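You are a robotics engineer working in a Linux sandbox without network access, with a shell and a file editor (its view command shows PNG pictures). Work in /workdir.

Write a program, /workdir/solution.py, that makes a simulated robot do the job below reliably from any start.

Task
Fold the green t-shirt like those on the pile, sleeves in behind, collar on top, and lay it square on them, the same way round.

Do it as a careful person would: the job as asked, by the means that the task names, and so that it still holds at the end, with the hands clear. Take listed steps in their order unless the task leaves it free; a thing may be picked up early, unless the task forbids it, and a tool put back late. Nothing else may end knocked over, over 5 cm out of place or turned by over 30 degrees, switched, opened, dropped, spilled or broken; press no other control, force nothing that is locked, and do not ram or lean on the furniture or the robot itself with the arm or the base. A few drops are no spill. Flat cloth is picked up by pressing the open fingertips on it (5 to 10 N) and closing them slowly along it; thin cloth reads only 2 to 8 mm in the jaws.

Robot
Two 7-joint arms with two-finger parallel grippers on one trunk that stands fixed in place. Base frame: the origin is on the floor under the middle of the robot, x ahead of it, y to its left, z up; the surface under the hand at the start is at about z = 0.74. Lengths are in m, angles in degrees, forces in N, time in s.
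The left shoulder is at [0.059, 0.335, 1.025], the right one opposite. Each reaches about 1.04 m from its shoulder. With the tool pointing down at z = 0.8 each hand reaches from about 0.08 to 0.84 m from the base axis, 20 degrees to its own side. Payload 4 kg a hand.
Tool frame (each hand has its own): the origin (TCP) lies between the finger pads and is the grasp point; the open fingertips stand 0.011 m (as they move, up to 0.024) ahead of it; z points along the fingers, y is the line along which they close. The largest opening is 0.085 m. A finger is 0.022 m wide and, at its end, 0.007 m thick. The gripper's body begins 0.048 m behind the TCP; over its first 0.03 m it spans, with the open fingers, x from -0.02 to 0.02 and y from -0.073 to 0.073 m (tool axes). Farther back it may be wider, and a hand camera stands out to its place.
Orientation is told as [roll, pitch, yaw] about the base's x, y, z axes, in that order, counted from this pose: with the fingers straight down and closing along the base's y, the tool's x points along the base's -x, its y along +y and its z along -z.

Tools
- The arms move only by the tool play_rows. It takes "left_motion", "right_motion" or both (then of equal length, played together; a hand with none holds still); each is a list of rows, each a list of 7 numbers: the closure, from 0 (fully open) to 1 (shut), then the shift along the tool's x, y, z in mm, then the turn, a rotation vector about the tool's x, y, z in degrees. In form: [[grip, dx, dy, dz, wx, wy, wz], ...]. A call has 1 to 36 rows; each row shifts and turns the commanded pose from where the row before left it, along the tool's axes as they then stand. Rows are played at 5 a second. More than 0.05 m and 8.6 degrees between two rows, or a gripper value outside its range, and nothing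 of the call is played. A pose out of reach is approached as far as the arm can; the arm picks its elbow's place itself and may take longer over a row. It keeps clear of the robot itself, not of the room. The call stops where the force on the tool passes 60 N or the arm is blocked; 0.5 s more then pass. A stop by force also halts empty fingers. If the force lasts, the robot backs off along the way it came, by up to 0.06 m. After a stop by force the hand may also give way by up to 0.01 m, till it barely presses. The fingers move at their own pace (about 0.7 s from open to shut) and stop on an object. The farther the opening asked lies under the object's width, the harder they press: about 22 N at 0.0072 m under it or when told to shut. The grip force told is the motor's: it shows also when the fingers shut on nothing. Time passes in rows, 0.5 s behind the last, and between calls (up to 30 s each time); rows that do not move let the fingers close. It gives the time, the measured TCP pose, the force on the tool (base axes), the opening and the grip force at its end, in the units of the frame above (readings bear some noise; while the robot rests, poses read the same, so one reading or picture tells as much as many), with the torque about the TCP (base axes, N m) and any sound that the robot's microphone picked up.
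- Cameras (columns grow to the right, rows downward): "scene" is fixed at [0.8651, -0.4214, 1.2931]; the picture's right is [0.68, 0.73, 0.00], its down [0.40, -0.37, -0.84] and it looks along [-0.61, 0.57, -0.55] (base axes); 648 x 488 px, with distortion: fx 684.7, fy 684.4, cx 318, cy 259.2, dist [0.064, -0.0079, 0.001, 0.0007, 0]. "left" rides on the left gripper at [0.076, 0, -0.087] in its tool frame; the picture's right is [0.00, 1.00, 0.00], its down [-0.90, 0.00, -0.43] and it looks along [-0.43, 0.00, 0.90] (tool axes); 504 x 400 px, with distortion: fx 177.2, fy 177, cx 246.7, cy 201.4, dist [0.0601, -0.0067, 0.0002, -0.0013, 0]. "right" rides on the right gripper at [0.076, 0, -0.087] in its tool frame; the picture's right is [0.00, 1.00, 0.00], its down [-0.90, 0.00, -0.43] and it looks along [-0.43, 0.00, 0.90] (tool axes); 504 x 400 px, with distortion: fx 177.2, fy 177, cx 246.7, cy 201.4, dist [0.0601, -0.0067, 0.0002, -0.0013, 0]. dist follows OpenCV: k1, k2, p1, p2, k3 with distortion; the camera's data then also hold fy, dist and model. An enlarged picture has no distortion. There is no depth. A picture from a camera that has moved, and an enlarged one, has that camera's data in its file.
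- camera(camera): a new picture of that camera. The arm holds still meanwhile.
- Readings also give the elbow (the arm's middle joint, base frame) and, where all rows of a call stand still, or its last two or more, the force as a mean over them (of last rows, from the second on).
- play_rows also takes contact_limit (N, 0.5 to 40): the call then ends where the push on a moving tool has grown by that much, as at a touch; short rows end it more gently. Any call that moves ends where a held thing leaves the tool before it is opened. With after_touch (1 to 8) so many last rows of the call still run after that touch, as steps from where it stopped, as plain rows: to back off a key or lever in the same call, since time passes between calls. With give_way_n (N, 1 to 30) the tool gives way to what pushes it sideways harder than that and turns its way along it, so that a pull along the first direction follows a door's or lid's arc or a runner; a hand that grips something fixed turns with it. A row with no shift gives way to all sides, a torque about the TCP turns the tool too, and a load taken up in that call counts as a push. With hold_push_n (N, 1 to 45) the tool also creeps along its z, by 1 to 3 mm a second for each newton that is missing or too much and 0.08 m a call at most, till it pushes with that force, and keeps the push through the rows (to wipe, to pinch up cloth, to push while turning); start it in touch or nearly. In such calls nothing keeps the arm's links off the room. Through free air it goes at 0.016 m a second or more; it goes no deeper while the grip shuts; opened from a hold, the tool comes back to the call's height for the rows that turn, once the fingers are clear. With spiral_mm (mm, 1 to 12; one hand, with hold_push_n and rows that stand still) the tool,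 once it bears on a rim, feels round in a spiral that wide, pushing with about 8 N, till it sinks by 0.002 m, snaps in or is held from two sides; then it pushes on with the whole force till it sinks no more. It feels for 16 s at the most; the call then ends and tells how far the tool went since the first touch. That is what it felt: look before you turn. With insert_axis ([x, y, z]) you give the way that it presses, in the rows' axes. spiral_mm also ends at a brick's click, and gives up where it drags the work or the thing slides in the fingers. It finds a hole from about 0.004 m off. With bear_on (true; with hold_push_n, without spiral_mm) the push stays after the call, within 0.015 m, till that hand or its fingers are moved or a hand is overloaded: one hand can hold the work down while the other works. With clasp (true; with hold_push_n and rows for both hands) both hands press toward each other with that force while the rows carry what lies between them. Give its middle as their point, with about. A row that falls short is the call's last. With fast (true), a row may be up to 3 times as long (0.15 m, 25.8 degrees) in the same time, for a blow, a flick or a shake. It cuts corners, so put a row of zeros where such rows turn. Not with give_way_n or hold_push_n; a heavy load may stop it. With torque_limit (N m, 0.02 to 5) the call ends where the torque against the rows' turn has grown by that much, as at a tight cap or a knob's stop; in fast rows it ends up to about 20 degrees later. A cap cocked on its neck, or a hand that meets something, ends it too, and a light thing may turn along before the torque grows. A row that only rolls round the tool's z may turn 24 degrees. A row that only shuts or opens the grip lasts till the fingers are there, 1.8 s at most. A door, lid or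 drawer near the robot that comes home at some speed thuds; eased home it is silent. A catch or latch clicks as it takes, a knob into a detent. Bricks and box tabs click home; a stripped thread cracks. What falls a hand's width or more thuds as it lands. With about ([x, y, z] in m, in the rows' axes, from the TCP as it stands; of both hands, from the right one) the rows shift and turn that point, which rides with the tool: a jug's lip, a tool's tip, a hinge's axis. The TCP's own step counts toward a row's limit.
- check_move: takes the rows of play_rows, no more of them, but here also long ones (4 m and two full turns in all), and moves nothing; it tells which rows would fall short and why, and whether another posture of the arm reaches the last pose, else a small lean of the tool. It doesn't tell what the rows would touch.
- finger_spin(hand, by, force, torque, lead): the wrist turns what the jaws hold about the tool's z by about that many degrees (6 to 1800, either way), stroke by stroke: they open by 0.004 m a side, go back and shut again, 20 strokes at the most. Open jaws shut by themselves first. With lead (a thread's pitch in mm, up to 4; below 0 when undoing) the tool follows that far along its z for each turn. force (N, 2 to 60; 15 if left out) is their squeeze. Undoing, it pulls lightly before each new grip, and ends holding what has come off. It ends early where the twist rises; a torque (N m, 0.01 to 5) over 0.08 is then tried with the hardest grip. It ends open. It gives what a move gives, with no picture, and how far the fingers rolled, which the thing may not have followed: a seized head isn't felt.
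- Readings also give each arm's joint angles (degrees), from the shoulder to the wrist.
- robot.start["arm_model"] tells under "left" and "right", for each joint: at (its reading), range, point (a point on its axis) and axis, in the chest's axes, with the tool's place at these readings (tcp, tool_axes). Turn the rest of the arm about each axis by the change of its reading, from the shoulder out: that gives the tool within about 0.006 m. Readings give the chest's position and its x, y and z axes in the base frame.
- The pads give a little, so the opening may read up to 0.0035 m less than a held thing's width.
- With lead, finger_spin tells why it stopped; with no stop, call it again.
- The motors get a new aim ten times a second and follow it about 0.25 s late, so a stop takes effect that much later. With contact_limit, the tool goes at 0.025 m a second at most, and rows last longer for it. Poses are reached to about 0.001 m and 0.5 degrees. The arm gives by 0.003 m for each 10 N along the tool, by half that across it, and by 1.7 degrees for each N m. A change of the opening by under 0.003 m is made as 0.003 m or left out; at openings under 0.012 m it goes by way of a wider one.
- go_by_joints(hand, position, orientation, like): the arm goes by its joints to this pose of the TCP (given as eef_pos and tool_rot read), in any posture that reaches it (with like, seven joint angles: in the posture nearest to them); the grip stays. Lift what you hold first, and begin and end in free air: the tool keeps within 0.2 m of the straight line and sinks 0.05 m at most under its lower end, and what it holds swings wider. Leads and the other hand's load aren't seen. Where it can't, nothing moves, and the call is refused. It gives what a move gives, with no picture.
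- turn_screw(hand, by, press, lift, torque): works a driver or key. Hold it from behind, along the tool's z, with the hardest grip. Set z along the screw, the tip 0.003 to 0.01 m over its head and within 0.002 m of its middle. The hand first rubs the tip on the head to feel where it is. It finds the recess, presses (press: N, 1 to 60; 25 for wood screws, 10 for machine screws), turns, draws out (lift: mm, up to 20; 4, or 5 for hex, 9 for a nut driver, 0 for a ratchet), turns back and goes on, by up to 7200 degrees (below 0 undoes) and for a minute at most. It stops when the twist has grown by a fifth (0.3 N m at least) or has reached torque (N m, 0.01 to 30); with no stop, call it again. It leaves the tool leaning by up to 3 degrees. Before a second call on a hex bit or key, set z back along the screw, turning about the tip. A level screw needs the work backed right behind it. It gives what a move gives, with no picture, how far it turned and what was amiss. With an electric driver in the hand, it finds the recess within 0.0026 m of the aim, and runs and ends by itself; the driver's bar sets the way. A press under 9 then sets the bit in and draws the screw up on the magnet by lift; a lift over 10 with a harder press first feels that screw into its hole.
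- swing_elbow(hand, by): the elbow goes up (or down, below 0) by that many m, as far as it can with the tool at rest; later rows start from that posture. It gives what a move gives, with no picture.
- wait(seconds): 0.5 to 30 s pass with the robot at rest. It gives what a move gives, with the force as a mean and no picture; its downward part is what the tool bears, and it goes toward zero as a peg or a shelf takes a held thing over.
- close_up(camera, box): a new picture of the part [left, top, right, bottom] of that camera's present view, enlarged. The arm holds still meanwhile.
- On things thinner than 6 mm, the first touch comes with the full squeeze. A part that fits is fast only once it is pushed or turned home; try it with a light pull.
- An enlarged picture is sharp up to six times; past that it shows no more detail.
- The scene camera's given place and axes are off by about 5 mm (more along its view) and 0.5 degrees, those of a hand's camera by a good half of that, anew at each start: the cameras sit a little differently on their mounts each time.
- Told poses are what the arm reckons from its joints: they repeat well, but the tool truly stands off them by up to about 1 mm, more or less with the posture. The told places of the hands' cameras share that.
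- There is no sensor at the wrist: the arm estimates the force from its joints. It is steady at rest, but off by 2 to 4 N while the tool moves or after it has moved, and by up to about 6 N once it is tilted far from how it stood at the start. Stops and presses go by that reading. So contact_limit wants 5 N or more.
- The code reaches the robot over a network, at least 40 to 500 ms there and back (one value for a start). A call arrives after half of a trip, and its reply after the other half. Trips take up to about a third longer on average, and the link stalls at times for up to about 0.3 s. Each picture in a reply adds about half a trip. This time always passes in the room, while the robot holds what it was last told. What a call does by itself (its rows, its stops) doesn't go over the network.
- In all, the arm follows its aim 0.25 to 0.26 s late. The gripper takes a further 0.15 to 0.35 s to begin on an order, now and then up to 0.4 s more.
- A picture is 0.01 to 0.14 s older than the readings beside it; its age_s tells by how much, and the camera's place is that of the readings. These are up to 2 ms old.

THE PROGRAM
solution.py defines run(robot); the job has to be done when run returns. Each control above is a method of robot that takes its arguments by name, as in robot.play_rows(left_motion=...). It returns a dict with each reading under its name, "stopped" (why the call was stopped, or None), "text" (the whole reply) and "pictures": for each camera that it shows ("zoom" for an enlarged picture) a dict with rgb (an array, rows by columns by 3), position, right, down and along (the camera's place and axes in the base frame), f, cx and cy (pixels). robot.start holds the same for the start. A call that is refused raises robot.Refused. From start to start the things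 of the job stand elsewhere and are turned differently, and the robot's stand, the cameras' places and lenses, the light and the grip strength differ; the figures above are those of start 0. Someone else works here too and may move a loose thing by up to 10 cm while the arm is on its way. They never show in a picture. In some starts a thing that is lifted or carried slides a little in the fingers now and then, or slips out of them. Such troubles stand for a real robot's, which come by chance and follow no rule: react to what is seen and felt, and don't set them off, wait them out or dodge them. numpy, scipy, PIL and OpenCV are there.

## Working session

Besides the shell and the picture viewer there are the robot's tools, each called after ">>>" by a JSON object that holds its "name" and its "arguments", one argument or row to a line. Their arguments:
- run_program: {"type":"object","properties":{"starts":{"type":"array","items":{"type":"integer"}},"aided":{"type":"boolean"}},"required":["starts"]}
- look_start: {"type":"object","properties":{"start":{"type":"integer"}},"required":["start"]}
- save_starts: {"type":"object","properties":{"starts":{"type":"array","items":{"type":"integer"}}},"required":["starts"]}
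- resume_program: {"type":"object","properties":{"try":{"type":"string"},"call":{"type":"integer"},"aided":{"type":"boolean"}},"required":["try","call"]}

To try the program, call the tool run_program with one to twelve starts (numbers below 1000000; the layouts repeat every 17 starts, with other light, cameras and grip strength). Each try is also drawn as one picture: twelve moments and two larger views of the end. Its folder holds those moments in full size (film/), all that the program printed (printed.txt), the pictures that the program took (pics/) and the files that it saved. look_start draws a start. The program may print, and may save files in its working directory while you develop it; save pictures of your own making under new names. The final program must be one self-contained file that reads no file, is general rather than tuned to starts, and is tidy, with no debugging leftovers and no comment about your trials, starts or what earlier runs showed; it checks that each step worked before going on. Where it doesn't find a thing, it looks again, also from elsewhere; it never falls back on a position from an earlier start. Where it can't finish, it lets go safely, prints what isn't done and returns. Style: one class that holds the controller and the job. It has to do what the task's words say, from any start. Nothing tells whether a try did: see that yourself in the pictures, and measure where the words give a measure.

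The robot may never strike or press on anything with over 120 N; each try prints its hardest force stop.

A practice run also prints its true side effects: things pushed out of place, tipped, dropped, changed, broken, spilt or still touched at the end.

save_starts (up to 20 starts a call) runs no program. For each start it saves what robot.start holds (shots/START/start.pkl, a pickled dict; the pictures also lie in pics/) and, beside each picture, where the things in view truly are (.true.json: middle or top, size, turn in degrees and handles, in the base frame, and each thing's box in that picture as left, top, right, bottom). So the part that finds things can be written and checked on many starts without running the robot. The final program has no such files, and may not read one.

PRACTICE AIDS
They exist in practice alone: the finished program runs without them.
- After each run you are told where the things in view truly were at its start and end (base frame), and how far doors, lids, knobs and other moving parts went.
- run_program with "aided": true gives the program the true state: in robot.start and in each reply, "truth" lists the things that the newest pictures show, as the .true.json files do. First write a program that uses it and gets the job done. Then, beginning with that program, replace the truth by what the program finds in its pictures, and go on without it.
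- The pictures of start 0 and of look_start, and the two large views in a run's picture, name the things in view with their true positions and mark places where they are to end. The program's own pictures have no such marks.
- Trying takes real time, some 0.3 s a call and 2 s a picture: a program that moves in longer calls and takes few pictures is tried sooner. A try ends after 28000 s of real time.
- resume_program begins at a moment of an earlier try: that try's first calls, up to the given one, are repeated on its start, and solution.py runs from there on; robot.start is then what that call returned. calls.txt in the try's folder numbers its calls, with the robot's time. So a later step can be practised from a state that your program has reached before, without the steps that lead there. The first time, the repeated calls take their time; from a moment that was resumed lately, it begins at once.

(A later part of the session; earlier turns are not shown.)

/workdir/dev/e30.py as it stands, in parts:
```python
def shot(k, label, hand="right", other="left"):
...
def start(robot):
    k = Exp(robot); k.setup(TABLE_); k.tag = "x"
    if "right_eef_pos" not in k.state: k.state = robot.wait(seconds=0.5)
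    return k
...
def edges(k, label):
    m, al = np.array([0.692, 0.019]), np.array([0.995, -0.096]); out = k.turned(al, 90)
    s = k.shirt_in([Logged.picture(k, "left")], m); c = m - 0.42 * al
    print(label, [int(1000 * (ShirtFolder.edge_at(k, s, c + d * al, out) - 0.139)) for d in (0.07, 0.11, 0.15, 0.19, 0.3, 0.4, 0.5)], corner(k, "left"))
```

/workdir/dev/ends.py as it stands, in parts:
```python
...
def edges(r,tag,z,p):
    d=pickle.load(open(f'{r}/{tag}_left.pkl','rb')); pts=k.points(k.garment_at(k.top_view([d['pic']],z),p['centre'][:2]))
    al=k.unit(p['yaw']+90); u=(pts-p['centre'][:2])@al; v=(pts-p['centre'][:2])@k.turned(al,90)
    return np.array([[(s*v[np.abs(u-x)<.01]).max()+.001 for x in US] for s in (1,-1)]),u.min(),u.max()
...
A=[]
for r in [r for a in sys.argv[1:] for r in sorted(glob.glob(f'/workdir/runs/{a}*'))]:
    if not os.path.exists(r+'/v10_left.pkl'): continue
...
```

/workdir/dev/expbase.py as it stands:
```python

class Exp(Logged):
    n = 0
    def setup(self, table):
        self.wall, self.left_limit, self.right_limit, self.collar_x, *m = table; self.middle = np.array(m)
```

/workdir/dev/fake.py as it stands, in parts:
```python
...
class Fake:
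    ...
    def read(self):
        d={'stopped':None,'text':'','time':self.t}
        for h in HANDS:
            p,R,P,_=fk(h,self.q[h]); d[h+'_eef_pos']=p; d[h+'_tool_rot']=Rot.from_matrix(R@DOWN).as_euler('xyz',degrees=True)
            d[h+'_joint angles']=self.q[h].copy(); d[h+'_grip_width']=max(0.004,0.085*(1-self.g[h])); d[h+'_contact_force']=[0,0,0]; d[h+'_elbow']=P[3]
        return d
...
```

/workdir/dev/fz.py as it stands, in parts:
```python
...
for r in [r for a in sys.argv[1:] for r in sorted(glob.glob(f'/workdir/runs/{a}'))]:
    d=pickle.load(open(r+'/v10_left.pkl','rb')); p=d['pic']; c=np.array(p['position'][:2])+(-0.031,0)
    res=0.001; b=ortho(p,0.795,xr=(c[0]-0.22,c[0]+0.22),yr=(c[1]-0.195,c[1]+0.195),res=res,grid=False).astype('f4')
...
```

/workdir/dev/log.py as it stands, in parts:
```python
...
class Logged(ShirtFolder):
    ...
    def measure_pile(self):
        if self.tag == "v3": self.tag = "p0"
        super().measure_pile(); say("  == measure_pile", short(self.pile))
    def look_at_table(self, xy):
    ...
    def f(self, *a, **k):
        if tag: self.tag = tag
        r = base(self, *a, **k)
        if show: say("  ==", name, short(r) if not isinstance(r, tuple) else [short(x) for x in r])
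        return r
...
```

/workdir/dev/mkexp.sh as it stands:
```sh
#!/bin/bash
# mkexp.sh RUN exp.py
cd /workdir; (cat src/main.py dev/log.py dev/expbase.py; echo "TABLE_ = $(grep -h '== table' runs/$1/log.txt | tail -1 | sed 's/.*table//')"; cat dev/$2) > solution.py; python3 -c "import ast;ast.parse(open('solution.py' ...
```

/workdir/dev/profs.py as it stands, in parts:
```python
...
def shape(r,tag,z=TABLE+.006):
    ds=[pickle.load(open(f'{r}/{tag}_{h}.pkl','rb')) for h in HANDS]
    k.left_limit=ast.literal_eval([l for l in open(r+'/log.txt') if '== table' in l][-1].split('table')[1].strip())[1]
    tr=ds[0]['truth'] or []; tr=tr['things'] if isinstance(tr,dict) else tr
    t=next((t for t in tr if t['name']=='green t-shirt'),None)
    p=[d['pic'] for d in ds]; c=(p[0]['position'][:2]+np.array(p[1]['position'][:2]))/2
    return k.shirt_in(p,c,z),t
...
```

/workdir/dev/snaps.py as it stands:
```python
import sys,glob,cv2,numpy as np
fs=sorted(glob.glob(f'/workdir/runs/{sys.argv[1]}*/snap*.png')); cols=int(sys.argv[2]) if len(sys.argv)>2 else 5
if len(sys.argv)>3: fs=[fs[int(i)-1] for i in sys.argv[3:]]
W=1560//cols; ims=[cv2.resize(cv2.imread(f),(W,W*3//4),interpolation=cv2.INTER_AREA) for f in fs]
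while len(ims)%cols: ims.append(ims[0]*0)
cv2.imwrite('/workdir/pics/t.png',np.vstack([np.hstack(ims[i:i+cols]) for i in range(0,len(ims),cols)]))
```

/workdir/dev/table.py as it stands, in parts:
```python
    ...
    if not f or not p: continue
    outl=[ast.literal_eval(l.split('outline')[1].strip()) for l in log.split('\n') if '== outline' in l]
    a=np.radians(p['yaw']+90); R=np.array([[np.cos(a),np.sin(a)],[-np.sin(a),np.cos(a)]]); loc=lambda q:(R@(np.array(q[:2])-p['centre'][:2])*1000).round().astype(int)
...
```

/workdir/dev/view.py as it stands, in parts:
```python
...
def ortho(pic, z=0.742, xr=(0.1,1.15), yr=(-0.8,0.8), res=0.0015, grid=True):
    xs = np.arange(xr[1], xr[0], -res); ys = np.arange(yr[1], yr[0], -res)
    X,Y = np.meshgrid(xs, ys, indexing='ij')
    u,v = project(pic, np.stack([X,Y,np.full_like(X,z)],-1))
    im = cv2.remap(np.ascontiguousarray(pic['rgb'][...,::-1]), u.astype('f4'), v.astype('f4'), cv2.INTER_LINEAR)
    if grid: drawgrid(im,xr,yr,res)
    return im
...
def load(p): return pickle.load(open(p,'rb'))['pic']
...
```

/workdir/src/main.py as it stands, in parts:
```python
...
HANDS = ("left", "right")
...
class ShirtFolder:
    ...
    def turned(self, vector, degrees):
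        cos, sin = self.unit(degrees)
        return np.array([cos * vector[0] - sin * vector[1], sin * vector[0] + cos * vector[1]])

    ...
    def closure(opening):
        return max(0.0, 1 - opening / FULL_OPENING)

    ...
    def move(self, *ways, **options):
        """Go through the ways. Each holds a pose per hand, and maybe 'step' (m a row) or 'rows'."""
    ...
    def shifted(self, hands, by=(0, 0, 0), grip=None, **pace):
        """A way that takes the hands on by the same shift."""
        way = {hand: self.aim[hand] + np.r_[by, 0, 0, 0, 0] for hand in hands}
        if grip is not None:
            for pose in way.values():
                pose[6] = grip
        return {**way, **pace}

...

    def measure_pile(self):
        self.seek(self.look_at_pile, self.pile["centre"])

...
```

>>> {"name": "resume_program", "arguments": {
  "try": "028_start98",
  "call": 57,
  "aided": true
}}

```text
start 98: the program ran to its end; ended at 159 s after 26 calls; force stops 0; side effects: none; picture: runs/033_start98/film.png
truly, at the start (base frame, m): green t-shirt middle [0.404, 0.051, 0.753], its own corners (two of the hem, then the upper outer ends) [[0.599, -0.174, 0.742], [0.599, 0.246, 0.741], [0.279, 0.305, 0.752], [0.294, -0.182, 0.776]], the middle of its top edge [0.267, 0.062, 0.743], 45% lying open; small martini glass middle [0.567, -0.345, 0.796], turned 90.0 degrees; folded green t-shirt middle [0.423, 0.476, 0.769], turned -89.0 degrees; folded green t-shirt middle [0.44, 0.481, 0.749], turned -91.0 degrees; carafe stopper middle [0.56, -0.418, 0.758], turned 90.0 degrees; small holder middle [0.56, -0.446, 0.746], turned -90.0 degrees; atomiser cap middle [0.56, -0.472, 0.764], turned 90.0 degrees; napkin middle [0.379,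 -0.445, 0.74], its own corners [[0.245, -0.309, 0.741], [0.241, -0.569, 0.742], [0.504, -0.576, 0.741], [0.508, -0.316, 0.741]], 100% lying open
truly, at the end (base frame, m): green t-shirt middle [0.512, -0.01, 0.747], its own corners (two of the hem, then the upper outer ends) [[0.761, 0.03, 0.745], [0.846, -0.176, 0.757], [0.385, -0.315, 0.747], [0.337, 0.095, 0.78]], the middle of its top edge [0.206, -0.004, 0.742], 69% lying open; folded green t-shirt middle [0.423, 0.476, 0.769], turned -89.0 degrees; folded green t-shirt middle [0.44, 0.481, 0.749], turned -91.0 degrees
held [-4, -9, -11, -13, -19, -19, -26] [0.41  0.087 0.759]
brush [-11, -14, -16, -20, -21, -20, -26] [0.401 0.081 0.776]
1 brush [0.383 0.097 0.77 ] [0.401, 0.081, 0.776] 0.787
pull [-15, -18, -22, -25, -22, -19, -23] [0.381 0.084 0.781]
2 pull [0.363 0.1   0.775] [0.381, 0.084, 0.781] 0.791
pull [-22, -25, -28, -28, -22, -18, -18] [0.362 0.085 0.785]
3 pull [0.343 0.102 0.78 ] [0.362, 0.085, 0.785] 0.795
pull [-29, -32, -33, -30, -20, -15, -13] [0.341 0.087 0.79 ]
4 pull [0.322 0.103 0.784] [0.341, 0.087, 0.79] 0.8
pull [-35, -36, -34, -30, -17, -14, -12] [0.322 0.089 0.794]
5 pull [0.303 0.106 0.79 ] [0.322, 0.089, 0.794] 0.805
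up [-36, -34, -30, -24, -15, -12, -12] [0.337 0.095 0.78 ]
6 up [0.303 0.106 0.85 ] [0.337, 0.095, 0.78] 0.791
```

```bash
cd /workdir && python3 dev/snaps.py 033 3
```

```text
(no output)
```

View /workdir/pics/t.png

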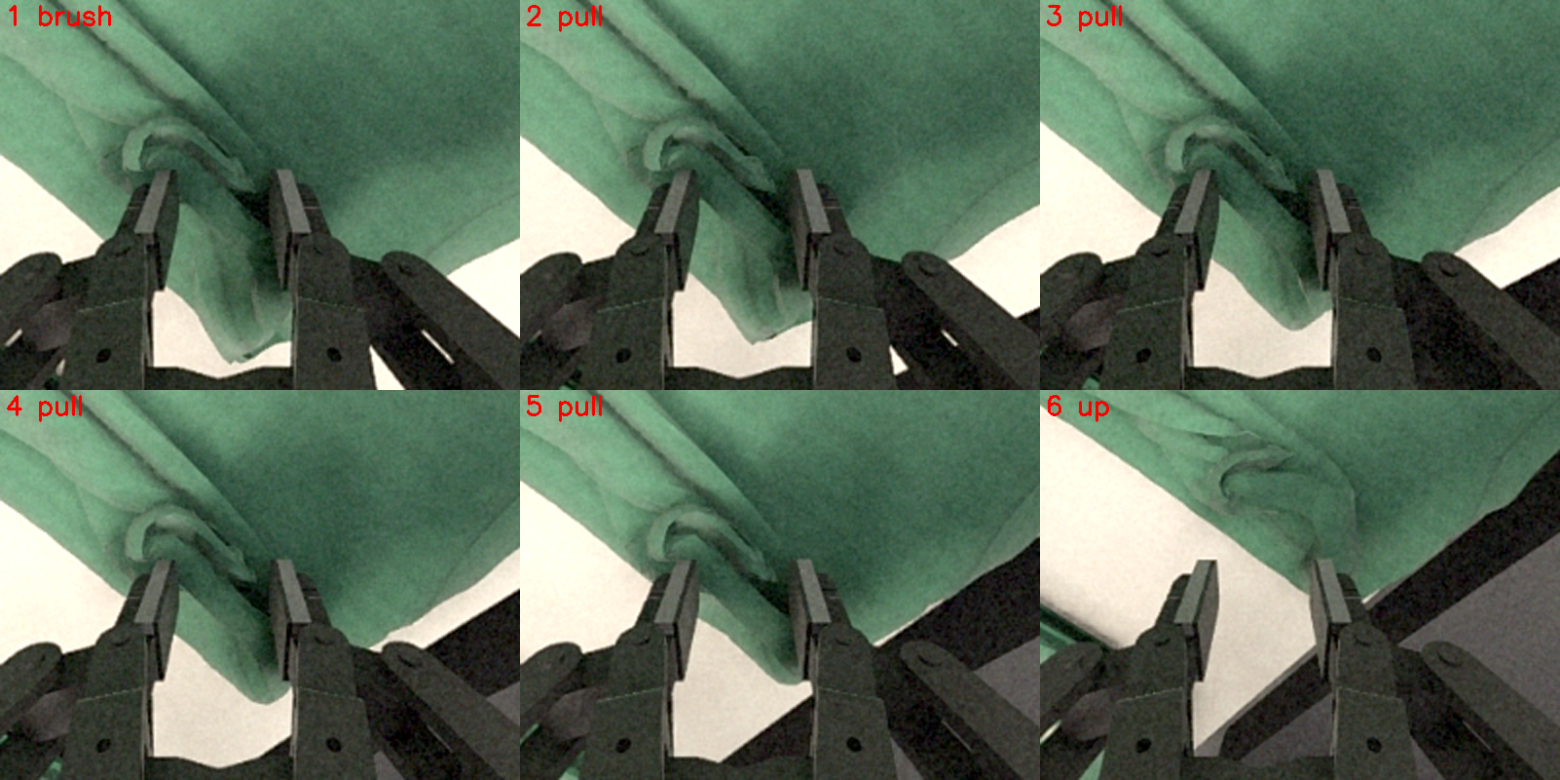

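```bash
cd /workdir && cat > dev/e31.py <<'E'
def run(robot):
    k = start(robot); h = ["right"]; g = k.closure(0.085); al = np.array([0.995, -0.096]); out = k.turned(al, 90)
    k.move(k.shifted(h, grip=g)); edges(k, "wide"); shot(k, "wide")
    for i in range(4):
        k.move(k.shifted(h, (0, 0, 0.02), g, step=0.015)); edges(k, "up"); shot(k, "up")
E
cat dev/e30.py dev/e31.py > dev/ex.py; dev/mkexp.sh 028_start98 ex.py
```

```text
(no output)
```

>>> {"name": "resume_program", "arguments": {
  "try": "028_start98",
  "call": 57,
  "aided": true
}}

```text
start 98: the program ran to its end; ended at 155 s after 20 calls; force stops 0; side effects: none; picture: runs/034_start98/film.png
truly, at the start (base frame, m): green t-shirt middle [0.404, 0.051, 0.753], its own corners (two of the hem, then the upper outer ends) [[0.599, -0.174, 0.742], [0.599, 0.246, 0.741], [0.279, 0.305, 0.752], [0.294, -0.182, 0.776]], the middle of its top edge [0.267, 0.062, 0.743], 45% lying open; small martini glass middle [0.567, -0.345, 0.796], turned 90.0 degrees; folded green t-shirt middle [0.423, 0.476, 0.769], turned -89.0 degrees; folded green t-shirt middle [0.44, 0.481, 0.749], turned -91.0 degrees; carafe stopper middle [0.56, -0.418, 0.758], turned 90.0 degrees; small holder middle [0.56, -0.446, 0.746], turned -90.0 degrees; atomiser cap middle [0.56, -0.472, 0.764], turned 90.0 degrees; napkin middle [0.379, -0.445, 0.74], its own corners [[0.245, -0.309, 0.741], [0.241, -0.569, 0.742], [0.504, -0.576, 0.741], [0.508, -0.316, 0.741]], 100% lying open
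truly, at the end (base frame, m): green t-shirt middle [0.573, -0.01, 0.746], its own corners (two of the hem, then the upper outer ends) [[0.835, -0.006, 0.746], [0.877, -0.224, 0.757], [0.377, -0.287, 0.748], [0.418, 0.098, 0.782]], the middle of its top edge [0.272, 0.058, 0.742], 69% lying open; folded green t-shirt middle [0.423, 0.476, 0.769], turned -89.0 degrees; folded green t-shirt middle [0.44, 0.481, 0.749], turned -91.0 degrees
wide [-7, -11, -11, -14, -19, -19, -26] [0.428 0.094 0.783]
1 wide [0.399 0.111 0.757] [0.428, 0.094, 0.783] 0.789
up [-7, -11, -11, -14, -19, -19, -26] [0.417 0.098 0.783]
2 up [0.399 0.111 0.778] [0.418, 0.098, 0.782] 0.794
up [-7, -11, -11, -14, -18, -19, -26] [0.418 0.098 0.782]
3 up [0.399 0.111 0.798] [0.418, 0.098, 0.782] 0.794
up [-7, -11, -11, -14, -18, -19, -26] [0.418 0.098 0.782]
4 up [0.399 0.112 0.818] [0.418, 0.098, 0.782] 0.794
up [-7, -11, -11, -14, -19, -19, -26] [0.418 0.098 0.782]
5 up [0.399 0.111 0.837] [0.418, 0.098, 0.782] 0.794
```

```bash
cd /workdir && cat > dev/place.py <<'E'
"""place.py RUN..: pile measure vs truth, hand end places, neck in packet and on pile"""
import sys,pickle,glob,re,ast,os
import numpy as np
def TT(r,tag):
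    tr=pickle.load(open(f'{r}/{tag}_left.pkl','rb'))['truth'] or []; return tr['things'] if isinstance(tr,dict) else tr
def T(r,tag,name='green t-shirt'): return next((t for t in TT(r,tag) if t['name']==name and (name!='folded green t-shirt' or t['centre'][2]>.76)),None)
A=[]
for r in [r for a in sys.argv[1:] for r in sorted(glob.glob(f'/workdir/runs/{a}*'))]:
    if not os.path.exists(r+'/v10_left.pkl'): continue
    L=open(r+'/log.txt').read().split('\n'); p=T(r,'v9','folded green t-shirt'); f=T(r,'v10'); k=T(r,'v7')
    if not(p and f and k): continue
    m=[ast.literal_eval(l.split('measure_pile')[1].strip()) for l in L if '== measure_pile' in l][-2]
    pk=[ast.literal_eval(l.split('outline')[1].strip()) for l in L if '== outline' in l][-2]
    def fr(c,a): a=np.array(a)/np.linalg.norm(a); return lambda q:np.array([a,[-a[1],a[0]]])@(np.array(q[:2])-c[:2])*1000
    a=np.radians(p['yaw']+90); P=fr(np.array(p['centre']),(np.cos(a),np.sin(a))); K=fr(np.array(pk['centre']),pk['along'])
    def hands(name): 
        i=max(j for j,l in enumerate(L[:max(j for j,l in enumerate(L) if l.startswith('let_go'))]) if l.startswith(name))
        return [np.array(re.search(r'\[([^\]]*)\]',L[i+j]).group(1).split(),float) for j in (1,2)]
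    e=hands('stack'); g=hands('pinch'); ge=[K(x) for x in g]; ee=[P(x) for x in e]
    nk=K(k['neck']); nf=P(f['neck']); cs=sorted([P(c) for c in f['corners']],key=lambda c:c[0])[:2]; cs.sort(key=lambda c:-c[1])
    kc=sorted([K(c) for c in k['corners']],key=lambda c:-c[0])[:2]; kc.sort(key=lambda c:-c[1])
    pred=np.array([np.mean(ee,0)[0]+np.mean(ge,0)[0]-nk[0], np.mean(ee,0)[1]+nk[1]-np.mean(ge,0)[1]])
    row=np.r_[P(m['centre']),np.degrees(np.arctan2(*m['along'][::-1])-a)*10,m['length']*1000,m['top']*1000,pk['length']*1000,nk,ge[0][0],ge[1][0],kc[0][0],kc[1][0],np.mean(ee,0),nf,nf-pred,cs[0][0],cs[1][0]]; A.append(row)
    F='pile %+3d %+3d rot%+3d len%4d top%4d | pk%4d neck%5d%+4d grip%4d%4d corn%4d%4d | end%5d%+3d neck%4d%+4d res%+4d%+4d near%5d%5d'
    print('%-8s'%r.split('/')[-1].replace('start',''),F%tuple(row))
A=np.array(A); print('mean    ',F%tuple(A.mean(0))); print('sd      ',F%tuple(A.std(0))); np.save('/tmp/place.npy',A)
E
python3 dev/place.py 027 028
```

```text
027_70   pile  +0  +0 rot -2 len 353 top 774 | pk 321 neck -160  +3 grip 110 113 corn 161 141 | end -133 -1 neck 157  +0 res +18  +2 near -176 -166
027_71   pile  -1  +7 rot +2 len 355 top 767 | pk 331 neck -168  -3 grip 126 125 corn 152 153 | end -141 +3 neck 158 -14 res  +6 -13 near -165 -172
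027_76   pile  +0  +5 rot +0 len 352 top 778 | pk 326 neck -167  +9 grip 117 116 corn 153 157 | end -138 +2 neck 164  -2 res +19 -11 near -167 -185
027_80   pile  -5  -4 rot +0 len 353 top 777 | pk 326 neck -153  +6 grip 125 124 corn 158 157 | end -147 -8 neck 161  +0 res +30  +6 near -174 -177
027_82   pile  -7  +0 rot +0 len 352 top 773 | pk 324 neck -165  -1 grip 122 122 corn 155 148 | end -147 -3 neck 157 -11 res +16  -5 near -182 -177
027_85   pile  -2  +0 rot -3 len 354 top 772 | pk 330 neck -162 -11 grip 125 124 corn 149 156 | end -146 -2 neck 154 -30 res +12 -13 near -171 -182
027_86   pile  +2  +1 rot -1 len 353 top 778 | pk 333 neck -172  +3 grip 126 124 corn 153 149 | end -142 +0 neck 174  +8 res +17  +8 near -175 -175
027_87   pile  +0  +0 rot -4 len 353 top 776 | pk 327 neck -164  +5 grip 123 122 corn 148 156 | end -141 -2 neck 169 +13 res +23 +10 near -162 -163
027_88   pile  -2  +2 rot -9 len 350 top 777 | pk 335 neck -168 -12 grip 131 132 corn 165 156 | end -151 +1 neck 176  -9 res +27  +4 near -176 -183
027_89   pile  -3  +4 rot -8 len 352 top 770 | pk 331 neck -170  +4 grip 127 127 corn 153 152 | end -147 +3 neck 172  -2 res +20  -8 near -173 -174
027_90   pile  +0  +2 rot -4 len 350 top 772 | pk 332 neck -170  +3 grip 121 121 corn 146 147 | end -141 +0 neck 173 -14 res +22 -15 near -177 -165
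027_92   pile  +0  +4 rot -1 len 353 top 774 | pk 333 neck -167  +1 grip 125 124 corn 149 158 | end -142 +2 neck 167  +4 res +17  +3 near -169 -175
028_100  pile  -4  +3 rot -1 len 350 top 779 | pk 335 neck -175 +15 grip 126 128 corn 164 150 | end -151 +3 neck 169 +16 res +18  +0 near -193 -182
028_101  pile  +0  +2 rot -9 len 350 top 777 | pk 334 neck -172 +10 grip 124 125 corn 158 148 | end -144 +6 neck 183 +13 res +29  +0 near -178 -165
028_102  pile  -3  +0 rot -4 len 352 top 781 | pk 329 neck -155  +3 grip 121 122 corn 155 149 | end -144 +0 neck 147  +7 res +14  +5 near -173 -174
028_104  pile  -2  -2 rot -4 len 352 top 773 | pk 329 neck -168 -13 grip 121 122 corn 157 165 | end -145 -1 neck 184 -16 res +39  +2 near -176 -172
028_105  pile  +0  +0 rot -2 len 353 top 773 | pk 325 neck -164  +9 grip 123 124 corn 145 158 | end -139 +1 neck 162  -3 res +14 -12 near -165 -177
028_93   pile  +0  +1 rot -3 len 353 top 780 | pk 344 neck -175 +18 grip 128 125 corn 154 154 | end -147 +2 neck 177 +34 res +22 +17 near -176 -167
028_94   pile  +2  -2 rot -3 len 349 top 781 | pk 329 neck -164  +4 grip 120 122 corn 147 155 | end -139 +0 neck 168  -4 res +22  -8 near -171 -169
028_95   pile  +0  +0 rot -5 len 351 top 774 | pk 330 neck -172  -6 grip 124 125 corn 150 157 | end -142 +1 neck 182 -27 res +27 -19 near -177 -169
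028_96   pile  -1  +0 rot -5 len 353 top 778 | pk 332 neck -161  +0 grip 122 122 corn 147 158 | end -143 +0 neck 163  -9 res +23  -8 near -170 -174
028_97   pile  +0  -1 rot -3 len 353 top 771 | pk 327 neck -159  +4 grip 118 118 corn 148 146 | end -137 -1 neck 148  -6 res  +7  -8 near -170 -177
028_98   pile  +5  -1 rot +0 len 353 top 779 | pk 332 neck -168 +35 grip 128 126 corn 165 158 | end -138 +0 neck 179 +41 res +21 +10 near -165 -166
028_99   pile  +1  +2 rot +3 len 354 top 781 | pk 344 neck -175 +11 grip 119 119 corn 158 138 | end -145 +1 neck 170 +20 res +20  +9 near -179 -160
mean     pile  +0  +0 rot -3 len 352 top 775 | pk 330 neck -166  +4 grip 123 123 corn 154 153 | end -143 +0 neck 167  +0 res +20  -1 near -174 -173
sd       pile  +2  +2 rot +3 len   1 top   3 | pk   5 neck    5 +10 grip   4   3 corn   5   5 | end    4 +2 neck  10 +16 res  +7  +9 near    6    6
```

```bash
cd /workdir && head -50 dev/res_stack.py; ls runs/016_start2 runs/017_start2 runs/021_start35; sed -n '/^def run/,$p' runs/021_start35/solution.py | tail -40; ls runs/028_start100/pics | tail -12
```

```text
def run(robot):
    k = Logged(robot)
    k.find_things()
    packet = k.look_at_shirt((k.collar_x + 0.2, k.middle_y), TABLE + 0.015)
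    pile = k.measure_pile()
    k.stack(packet, pile)
    view = k.top_view([k.picture_over(pile["centre"])], pile["top"] + 0.018)
    k.outline(k.garment_at(view, pile["centre"]))
runs/016_start2:
calls.txt
film
film.png
log.txt
pics
printed.txt
solution.py
v1_left.pkl
v1_right.pkl
v2_left.pkl
v3_left.pkl
v3_right.pkl
v4_left.pkl
v5_left.pkl
v6_left.pkl

runs/017_start2:
calls.txt
film
film.png
log.txt
pics
printed.txt
solution.py
v1_left.pkl
v1_right.pkl
v2_left.pkl
v3_left.pkl
v3_right.pkl
v4_left.pkl
v5_left.pkl
v6_left.pkl

runs/021_start35:
calls.txt
film
film.png
pics
printed.txt
solution.py
def run(robot):
    ShirtFolder(robot).work()


def run(robot):
    k = ShirtFolder(robot)
    def snap(tag):
        for c in ("left", "scene"):
            r = robot.camera(camera=c)
        t = [t for t in (r["truth"]["things"] if isinstance(r["truth"], dict) else r["truth"]) if t["name"] == "green t-shirt"]
        print(tag, t[0]["own_corners"][2] if t else None, t[0]["top_z"] if t else None, k.state["left_contact_force"])
    snap("released")
    k.move(k.shifted(["left"], grip=0.0))
    snap("open")
    k.move(k.shifted(["left"], (0, 0, 0.06), grip=0.0))
    snap("up")
125_left.json
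125_left.png
131_scene.json
131_scene.png
133_scene.json
133_scene.png
135_scene.json
135_scene.png
139_left.json
139_left.png
141_left.json
141_left.png
```

```bash
cd /workdir && cat runs/021_start35/printed.txt; head -3 runs/021_start35/calls.txt; grep -n -A2 -E "^(turn_flap|let_go)" runs/020_start35/log.txt | cut -c1-120 | sed -n 8,36p; sed -n 52,70p runs/020_start35/calls.txt | tr '\n' ';'; echo;  grep -A2 -E "^(turn_flap|let_go)|view v[67]" runs/023_start75/log.txt | cut -c1-150 | tail -22; python3 dev/stages.py 023_start75 v6:0.22:0.97:0.38:0.755 v7:0.22:0.8:0.38:0.755
```

```text
released [0.403, -0.027, 0.796] 0.844 [-0.2, 0.1, 0.3]
open [0.393, -0.016, 0.8] 0.85 [-0.2, 0.1, 0.2]
up [0.378, -0.011, 0.772] 0.787 [-2.1, 0.7, 1.4]
1 3.0 s play_rows
2 5.2 s go_by_joints
3 5.3 s camera
--
67:turn_flap t=95.8 real=624  
68-     L [ 0.896 -0.029  0.762] [179  40  -2] F [-2.2, 2.1, 3.9] w0.0041 [ 20  84 -54  28  87  51 -55]
69-     R [ 0.393 -0.057  0.756] [-231    5    6] F [0.1, -0.3, 3.6] w0.0032 [  20   39  -25  116   36   24 -124]
70:let_go t=97.7 real=645  
71-     L [ 0.897 -0.054  0.841] [178  42  -3] F [-1.7, 0.7, 0.3] w0.0351 [ 22  79 -54  25  84  54 -53]
72-     R [ 0.392 -0.079  0.838] [-232    5    5] F [0.3, -0.9, 1.5] w0.0351 [   9   29  -36  115   27   37 -114]
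--
93:turn_flap t=134.0 real=754  
94-     L [ 0.422 -0.082  0.761] [228   8 -10] F [-1.4, 0.6, 2.7] w0.0027 [  32   45  -25  100   36   29 -127]
95-     R [ 0.904 -0.166  0.76 ] [-182   43   -1] F [-1.4, -0.8, 3.0] w0.0032 [ -4  79 -56  58 104  46 -72]
96:let_go t=136.0 real=774  
97-     L [ 0.424 -0.057  0.843] [228   8 -10] F [-0.2, 0.1, 0.3] w0.0348 [  24   37  -33   99   31   39 -120]
98-     R [ 0.903 -0.14   0.841] [-182   43   -1] F [-1.6, -0.1, 1.2] w0.0351 [ -2  73 -60  55  97  52 -64]
--
115:turn_flap t=161.4 real=902  
116-     L [0.416 0.031 0.774] [ 80  -8 -38] F [-2.4, -0.2, 2.2] w0.0049 [-14  54 -42 113 -17  22 102]
117-     R [ 0.403 -0.096  0.767] [-80  -8  38] F [1.6, 0.1, 0.7] w0.0019 [-23  53 -40 118 -21  23 114]
118:let_go t=163.3 real=921  
119-     L [0.389 0.035 0.852] [ 80  -8 -38] F [-2.9, 0.0, 1.1] w0.0348 [-18  42 -47 116 -19  28  98]
120-     R [ 0.378 -0.093  0.85 ] [-80  -8  38] F [-0.6, 0.1, -1.6] w0.0348 [-25  39 -43 120 -25  32 111]
--
154:let_go t=200.1 real=1205  
155-     L [0.243 0.462 0.877] [91 -1  0] F [-0.7, 0.1, 0.2] w0.0348 [-29   3   7 136   0  42 125]
156-     R [0.244 0.293 0.874] [-89  -1  38] F [-1.7, -0.7, -0.8] w0.0351 [ 49  39 -26 101  -1   9  27]
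52 142.3 s play_rows;53 145.9 s go_by_joints;54 149.6 s go_by_joints;55 149.7 s camera;56 149.8 s camera;57 153.3 s play_rows;58 154.7 s play_rows;59 157.1 s play_rows;60 161.4 s play_rows;61 161.5 s camera;62 163.3 s play_rows;63 165.7 s play_rows;64 167.3 s go_by_joints;65 167.3 s camera;66 167.5 s camera;67 170.7 s play_rows;68 170.8 s camera;69 172.1 s play_rows;70 172.2 s camera;
     R [ 0.427 -0.079  0.757] [-233    4    4] F [1.2, -0.2, 2.0] w0.0020 [  15   40  -27  112   35   28 -119]
let_go t=119.5 real=643  
     L [ 0.948 -0.129  0.837] [177  63 -13] F [0.4, 1.0, 0.7] w0.0355 [ 28  85 -34  26 101  30 -85]
     R [ 0.428 -0.103  0.837] [-233    4    5] F [0.0, -2.0, 0.6] w0.0347 [   4   32  -37  110   27   40 -109]
--
turn_flap t=169.2 real=801  
     L [ 0.455 -0.1    0.761] [226   9 -12] F [-0.4, 0.9, -0.1] w0.0023 [  33   47  -22   94   30   28 -116]
     R [ 0.941 -0.218  0.761] [-184   45   -3] F [-2.7, 0.3, 3.4] w0.0035 [ -6  80 -53  52 103  41 -68]
let_go t=172.6 real=836  
     L [ 0.456 -0.074  0.841] [226   8 -12] F [-0.5, 0.8, -1.3] w0.0351 [  25   39  -29   94   26   38 -111]
     R [ 0.942 -0.19   0.841] [-184   45   -3] F [-1.1, 0.9, 2.6] w0.0347 [ -3  75 -58  48  96  48 -60]
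--
turn_flap t=201.9 real=991  
     L [ 0.549 -0.078  0.773] [ 80  -8 -38] F [0.2, 1.7, 0.0] w0.0023 [  3  62 -35  78 -12  39  90]
     R [ 0.511 -0.201  0.766] [-80  -8  38] F [-0.3, 0.6, 3.8] w0.0031 [-30  58 -35  95 -11  46 114]
let_go t=204.7 real=1026  
     L [ 0.525 -0.07   0.853] [ 80  -8 -38] F [-0.4, 1.3, -1.2] w0.0355 [  1  52 -37  83 -14  43  86]
     R [ 0.489 -0.192  0.847] [-80  -8  38] F [-1.9, -1.0, 3.1] w0.0347 [-31  47 -38  98 -14  53 111]
--
let_go t=246.4 real=1288  
     L [0.33  0.409 0.886] [91  0  0] F [0.7, -0.1, -0.3] w0.0351 [-30   9 -15 126   3  45 103]
     R [0.332 0.238 0.887] [-89  -1  38] F [-0.6, 0.2, 0.6] w0.0351 [ 29  40 -37 100   0  14  38]
```

View /workdir/pics/o.png

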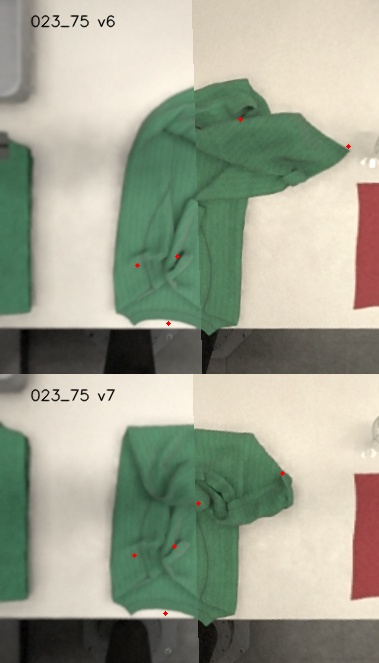

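```bash
cd /workdir && grep -E " (134\.[0-9]|136\.0) s" runs/020_start35/calls.txt; grep -E " (169\.[0-9]|17[0-2]\.[0-9]) s" runs/023_start75/calls.txt; cat > dev/e31.py <<'E'
def own(k):
    tr = k.robot.camera(camera="left").get("truth") or []
    t = {t["name"]: t for t in (tr["things"] if isinstance(tr, dict) else tr)}.get("green t-shirt")
    return t and (t["own_corners"][1], t["own_corners"][2], t["top_z"])
def run(robot):
    k = start(robot); h = HANDS
    for hand in h: shot(k, "held", hand)
    print(own(k))
    k.move(k.shifted(h, grip=0.0)); print("wide", own(k))
    for hand in h: shot(k, "wide", hand)
    for i in range(2):
        k.move(k.shifted(h, (0, 0, 0.04), step=0.015)); print("up", own(k))
        for hand in h: shot(k, "up", hand)
E
sed -i 's/^    print(k.n, label, np.round(k.measured.*$//' dev/e30.py; cat dev/e30.py dev/e31.py > dev/ex.py; dev/mkexp.sh 028_start98 ex.py
```

```text
48 134.0 s play_rows
49 134.1 s camera
50 136.0 s play_rows
51 169.2 s play_rows
52 169.6 s camera
53 172.6 s play_rows
```

>>> {"name": "resume_program", "arguments": {
  "try": "020_start35",
  "call": 49,
  "aided": true
}}

```text
start 35: the program ran to its end; ended at 140 s after 15 calls; force stops 0; side effects: none; picture: runs/035_start35/film.png
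truly, at the start (base frame, m): green t-shirt middle [0.415, -0.084, 0.753], its own corners (two of the hem, then the upper outer ends) [[0.589, -0.326, 0.742], [0.628, 0.093, 0.741], [0.316, 0.182, 0.75], [0.284, -0.305, 0.777]], the middle of its top edge [0.28, -0.06, 0.742], 45% lying open; small martini glass middle [0.567, -0.445, 0.796], turned 90.0 degrees; carafe stopper middle [0.56, -0.518, 0.758], turned 90.0 degrees; small holder middle [0.56, -0.546, 0.746], turned -90.0 degrees; atomiser cap middle [0.56, -0.572, 0.764], turned 90.0 degrees; napkin middle [0.378, -0.545, 0.74], its own corners [[0.245, -0.409, 0.741], [0.241, -0.669, 0.742], [0.504, -0.676, 0.741], [0.508, -0.416, 0.741]], 100% lying open; folded green t-shirt middle [0.424, 0.376, 0.769], turned -89.0 degrees; folded green t-shirt middle [0.441, 0.381, 0.749], turned -91.0 degrees; copper cup middle [0.567, -0.646, 0.761], turned 90.0 degrees
truly, at the end (base frame, m): green t-shirt middle [0.581, -0.077, 0.75], its own corners (two of the hem, then the upper outer ends) [[0.852, -0.058, 0.75], [0.858, -0.111, 0.76], [0.368, -0.063, 0.778], [0.378, -0.068, 0.746]], the middle of its top edge [0.286, -0.075, 0.742], 45% lying open; small martini glass middle [0.567, -0.445, 0.796], turned 90.0 degrees
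([0.881, -0.166, 0.773], [0.412, -0.085, 0.783], 0.79)
wide ([0.858, -0.111, 0.76], [0.364, -0.062, 0.774], 0.784)
up ([0.858, -0.111, 0.76], [0.368, -0.063, 0.778], 0.784)
up ([0.858, -0.111, 0.76], [0.368, -0.063, 0.778], 0.784)
```

>>> {"name": "resume_program", "arguments": {
  "try": "023_start75",
  "call": 52,
  "aided": true
}}

```text
start 75: the program ran to its end; ended at 182 s after 15 calls; force stops 0; side effects: none; picture: runs/036_start75/film.png
truly, at the start (base frame, m): green t-shirt middle [0.538, -0.135, 0.753], its own corners (two of the hem, then the upper outer ends) [[0.718, -0.372, 0.742], [0.747, 0.051, 0.741], [0.43, 0.129, 0.75], [0.414, -0.359, 0.778]], the middle of its top edge [0.402, -0.115, 0.742], 46% lying open; small martini glass middle [0.667, -0.495, 0.796], turned 90.0 degrees; folded green t-shirt middle [0.523, 0.326, 0.769], turned -89.0 degrees; carafe stopper middle [0.66, -0.568, 0.758], turned 90.0 degrees; folded green t-shirt middle [0.541, 0.331, 0.749], turned -91.0 degrees; napkin middle [0.479, -0.595, 0.74], its own corners [[0.345, -0.459, 0.741], [0.341, -0.719, 0.742], [0.604, -0.726, 0.741], [0.608, -0.466, 0.741]], 100% lying open; small holder middle [0.66, -0.596, 0.746], turned -90.0 degrees; atomiser cap middle [0.66, -0.622, 0.764], turned 90.0 degrees
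truly, at the end (base frame, m): green t-shirt middle [0.625, -0.121, 0.748], its own corners (two of the hem, then the upper outer ends) [[0.904, -0.132, 0.772], [0.944, -0.218, 0.749], [0.472, -0.102, 0.766], [0.439, -0.027, 0.745]], the middle of its top edge [0.322, -0.088, 0.742], 49% lying open; small martini glass middle [0.667, -0.495, 0.796], turned 90.0 degrees; folded green t-shirt middle [0.523, 0.326, 0.769], turned -89.0 degrees; carafe stopper middle [0.66, -0.568, 0.758], turned 90.0 degrees
([0.939, -0.217, 0.768], [0.46, -0.096, 0.758], 0.792)
wide ([0.946, -0.252, 0.778], [0.472, -0.103, 0.766], 0.792)
up ([0.944, -0.218, 0.749], [0.472, -0.102, 0.766], 0.792)
up ([0.944, -0.218, 0.749], [0.472, -0.102, 0.766], 0.792)
```

```bash
cd /workdir && python3 - <<'E'
import sys; sys.path[:0]=['dev','src']
from view import *
ims=[]
for r in ('028_start102','028_start97','028_start96'):
    d=pickle.load(open(f'runs/{r}/v9_left.pkl','rb')); p=d['pic']; tr=d['truth']; tr=tr['things'] if isinstance(tr,dict) else tr
    ts=[t for t in tr if t['name']=='folded green t-shirt']; c=np.array(ts[0]['centre']); res=0.0008
    b=ortho(p,0.772,xr=(c[0]-0.23,c[0]+0.23),yr=(c[1]-0.2,c[1]+0.2),res=res,grid=False).astype('f4')
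    b=np.clip((b-cv2.GaussianBlur(b,(0,0),10))*1.5+b*1.3+10,0,255).astype('u1')
    for t,col in zip(ts,((0,0,255),(255,0,0))):
        a=np.radians(t['yaw']); R=np.array([[np.cos(a),np.sin(a)],[-np.sin(a),np.cos(a)]])
        q=np.array([(1,1),(1,-1),(-1,-1),(-1,1)])*np.array(t['size'][:2])/2@R+t['centre'][:2]
        cv2.polylines(b,[np.c_[(c[1]+.2-q[:,1])/res,(c[0]+.23-q[:,0])/res].astype('i4')],True,col,1)
    ims.append(b[:570,:498]); print(ts)
cv2.imwrite('pics/z.png',np.hstack(ims))
E
grep -o '"name": "folded[^}]*}' shots/0/pics/*scene.true.json | head -3; python3 -c "
import json;[print(t) for t in json.load(open('/workdir/shots/0/pics/000_scene.true.json'))['things'] if 'shirt' in t['name']]"
```

```text
[{'name': 'folded green t-shirt', 'centre': [0.524, 0.426, 0.769], 'size': [0.286, 0.372, 0.02], 'yaw': -89.0, 'tilt': 0, 'foot_top_z': [0.76, 0.779]}, {'name': 'folded green t-shirt', 'centre': [0.541, 0.431, 0.749], 'size': [0.286, 0.372, 0.02], 'yaw': -91.0, 'tilt': 0, 'foot_top_z': [0.736, 0.762]}]
[{'name': 'folded green t-shirt', 'centre': [0.524, 0.526, 0.769], 'size': [0.286, 0.372, 0.02], 'yaw': -89.0, 'tilt': 0, 'foot_top_z': [0.76, 0.779]}, {'name': 'folded green t-shirt', 'centre': [0.541, 0.531, 0.749], 'size': [0.286, 0.372, 0.02], 'yaw': -91.0, 'tilt': 0, 'foot_top_z': [0.736, 0.762]}]
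[{'name': 'folded green t-shirt', 'centre': [0.523, 0.426, 0.769], 'size': [0.286, 0.372, 0.02], 'yaw': -86.0, 'tilt': 0, 'foot_top_z': [0.76, 0.779]}, {'name': 'folded green t-shirt', 'centre': [0.539, 0.434, 0.749], 'size': [0.286, 0.372, 0.02], 'yaw': -89.0, 'tilt': 0, 'foot_top_z': [0.736, 0.762]}]
"name": "folded green t-shirt", "centre": [0.523, 0.426, 0.769], "size": [0.286, 0.372, 0.02], "yaw": -89.0, "tilt": 0, "foot_top_z": [0.76, 0.779], "box": [430, 181, 669, 343]}
"name": "folded green t-shirt", "centre": [0.541, 0.431, 0.749], "size": [0.286, 0.372, 0.02], "yaw": -91.0, "tilt": 0, "foot_top_z": [0.736, 0.762], "box": [435, 248, 669, 356]}
{'name': 'green t-shirt', 'centre': [0.545, -0.055, 0.753], 'corners': [[0.407, 0.196, 0.762], [0.409, -0.287, 0.756], [0.768, -0.266, 0.757], [0.739, 0.151, 0.766]], 'top_z': 0.79, 'own_corners': [[0.748, -0.272, 0.742], [0.734, 0.151, 0.741], [0.41, 0.195, 0.751], [0.444, -0.291, 0.777]], 'lies_open': 0.45, 'neck': [0.408, -0.049, 0.742], 'box': [87, 286, 651, 525]}
{'name': 'folded green t-shirt', 'centre': [0.523, 0.426, 0.769], 'size': [0.286, 0.372, 0.02], 'yaw': -89.0, 'tilt': 0, 'foot_top_z': [0.76, 0.779], 'box': [430, 181, 669, 343]}
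{'name': 'folded green t-shirt', 'centre': [0.541, 0.431, 0.749], 'size': [0.286, 0.372, 0.02], 'yaw': -91.0, 'tilt': 0, 'foot_top_z': [0.736, 0.762], 'box': [435, 248, 669, 356]}
```

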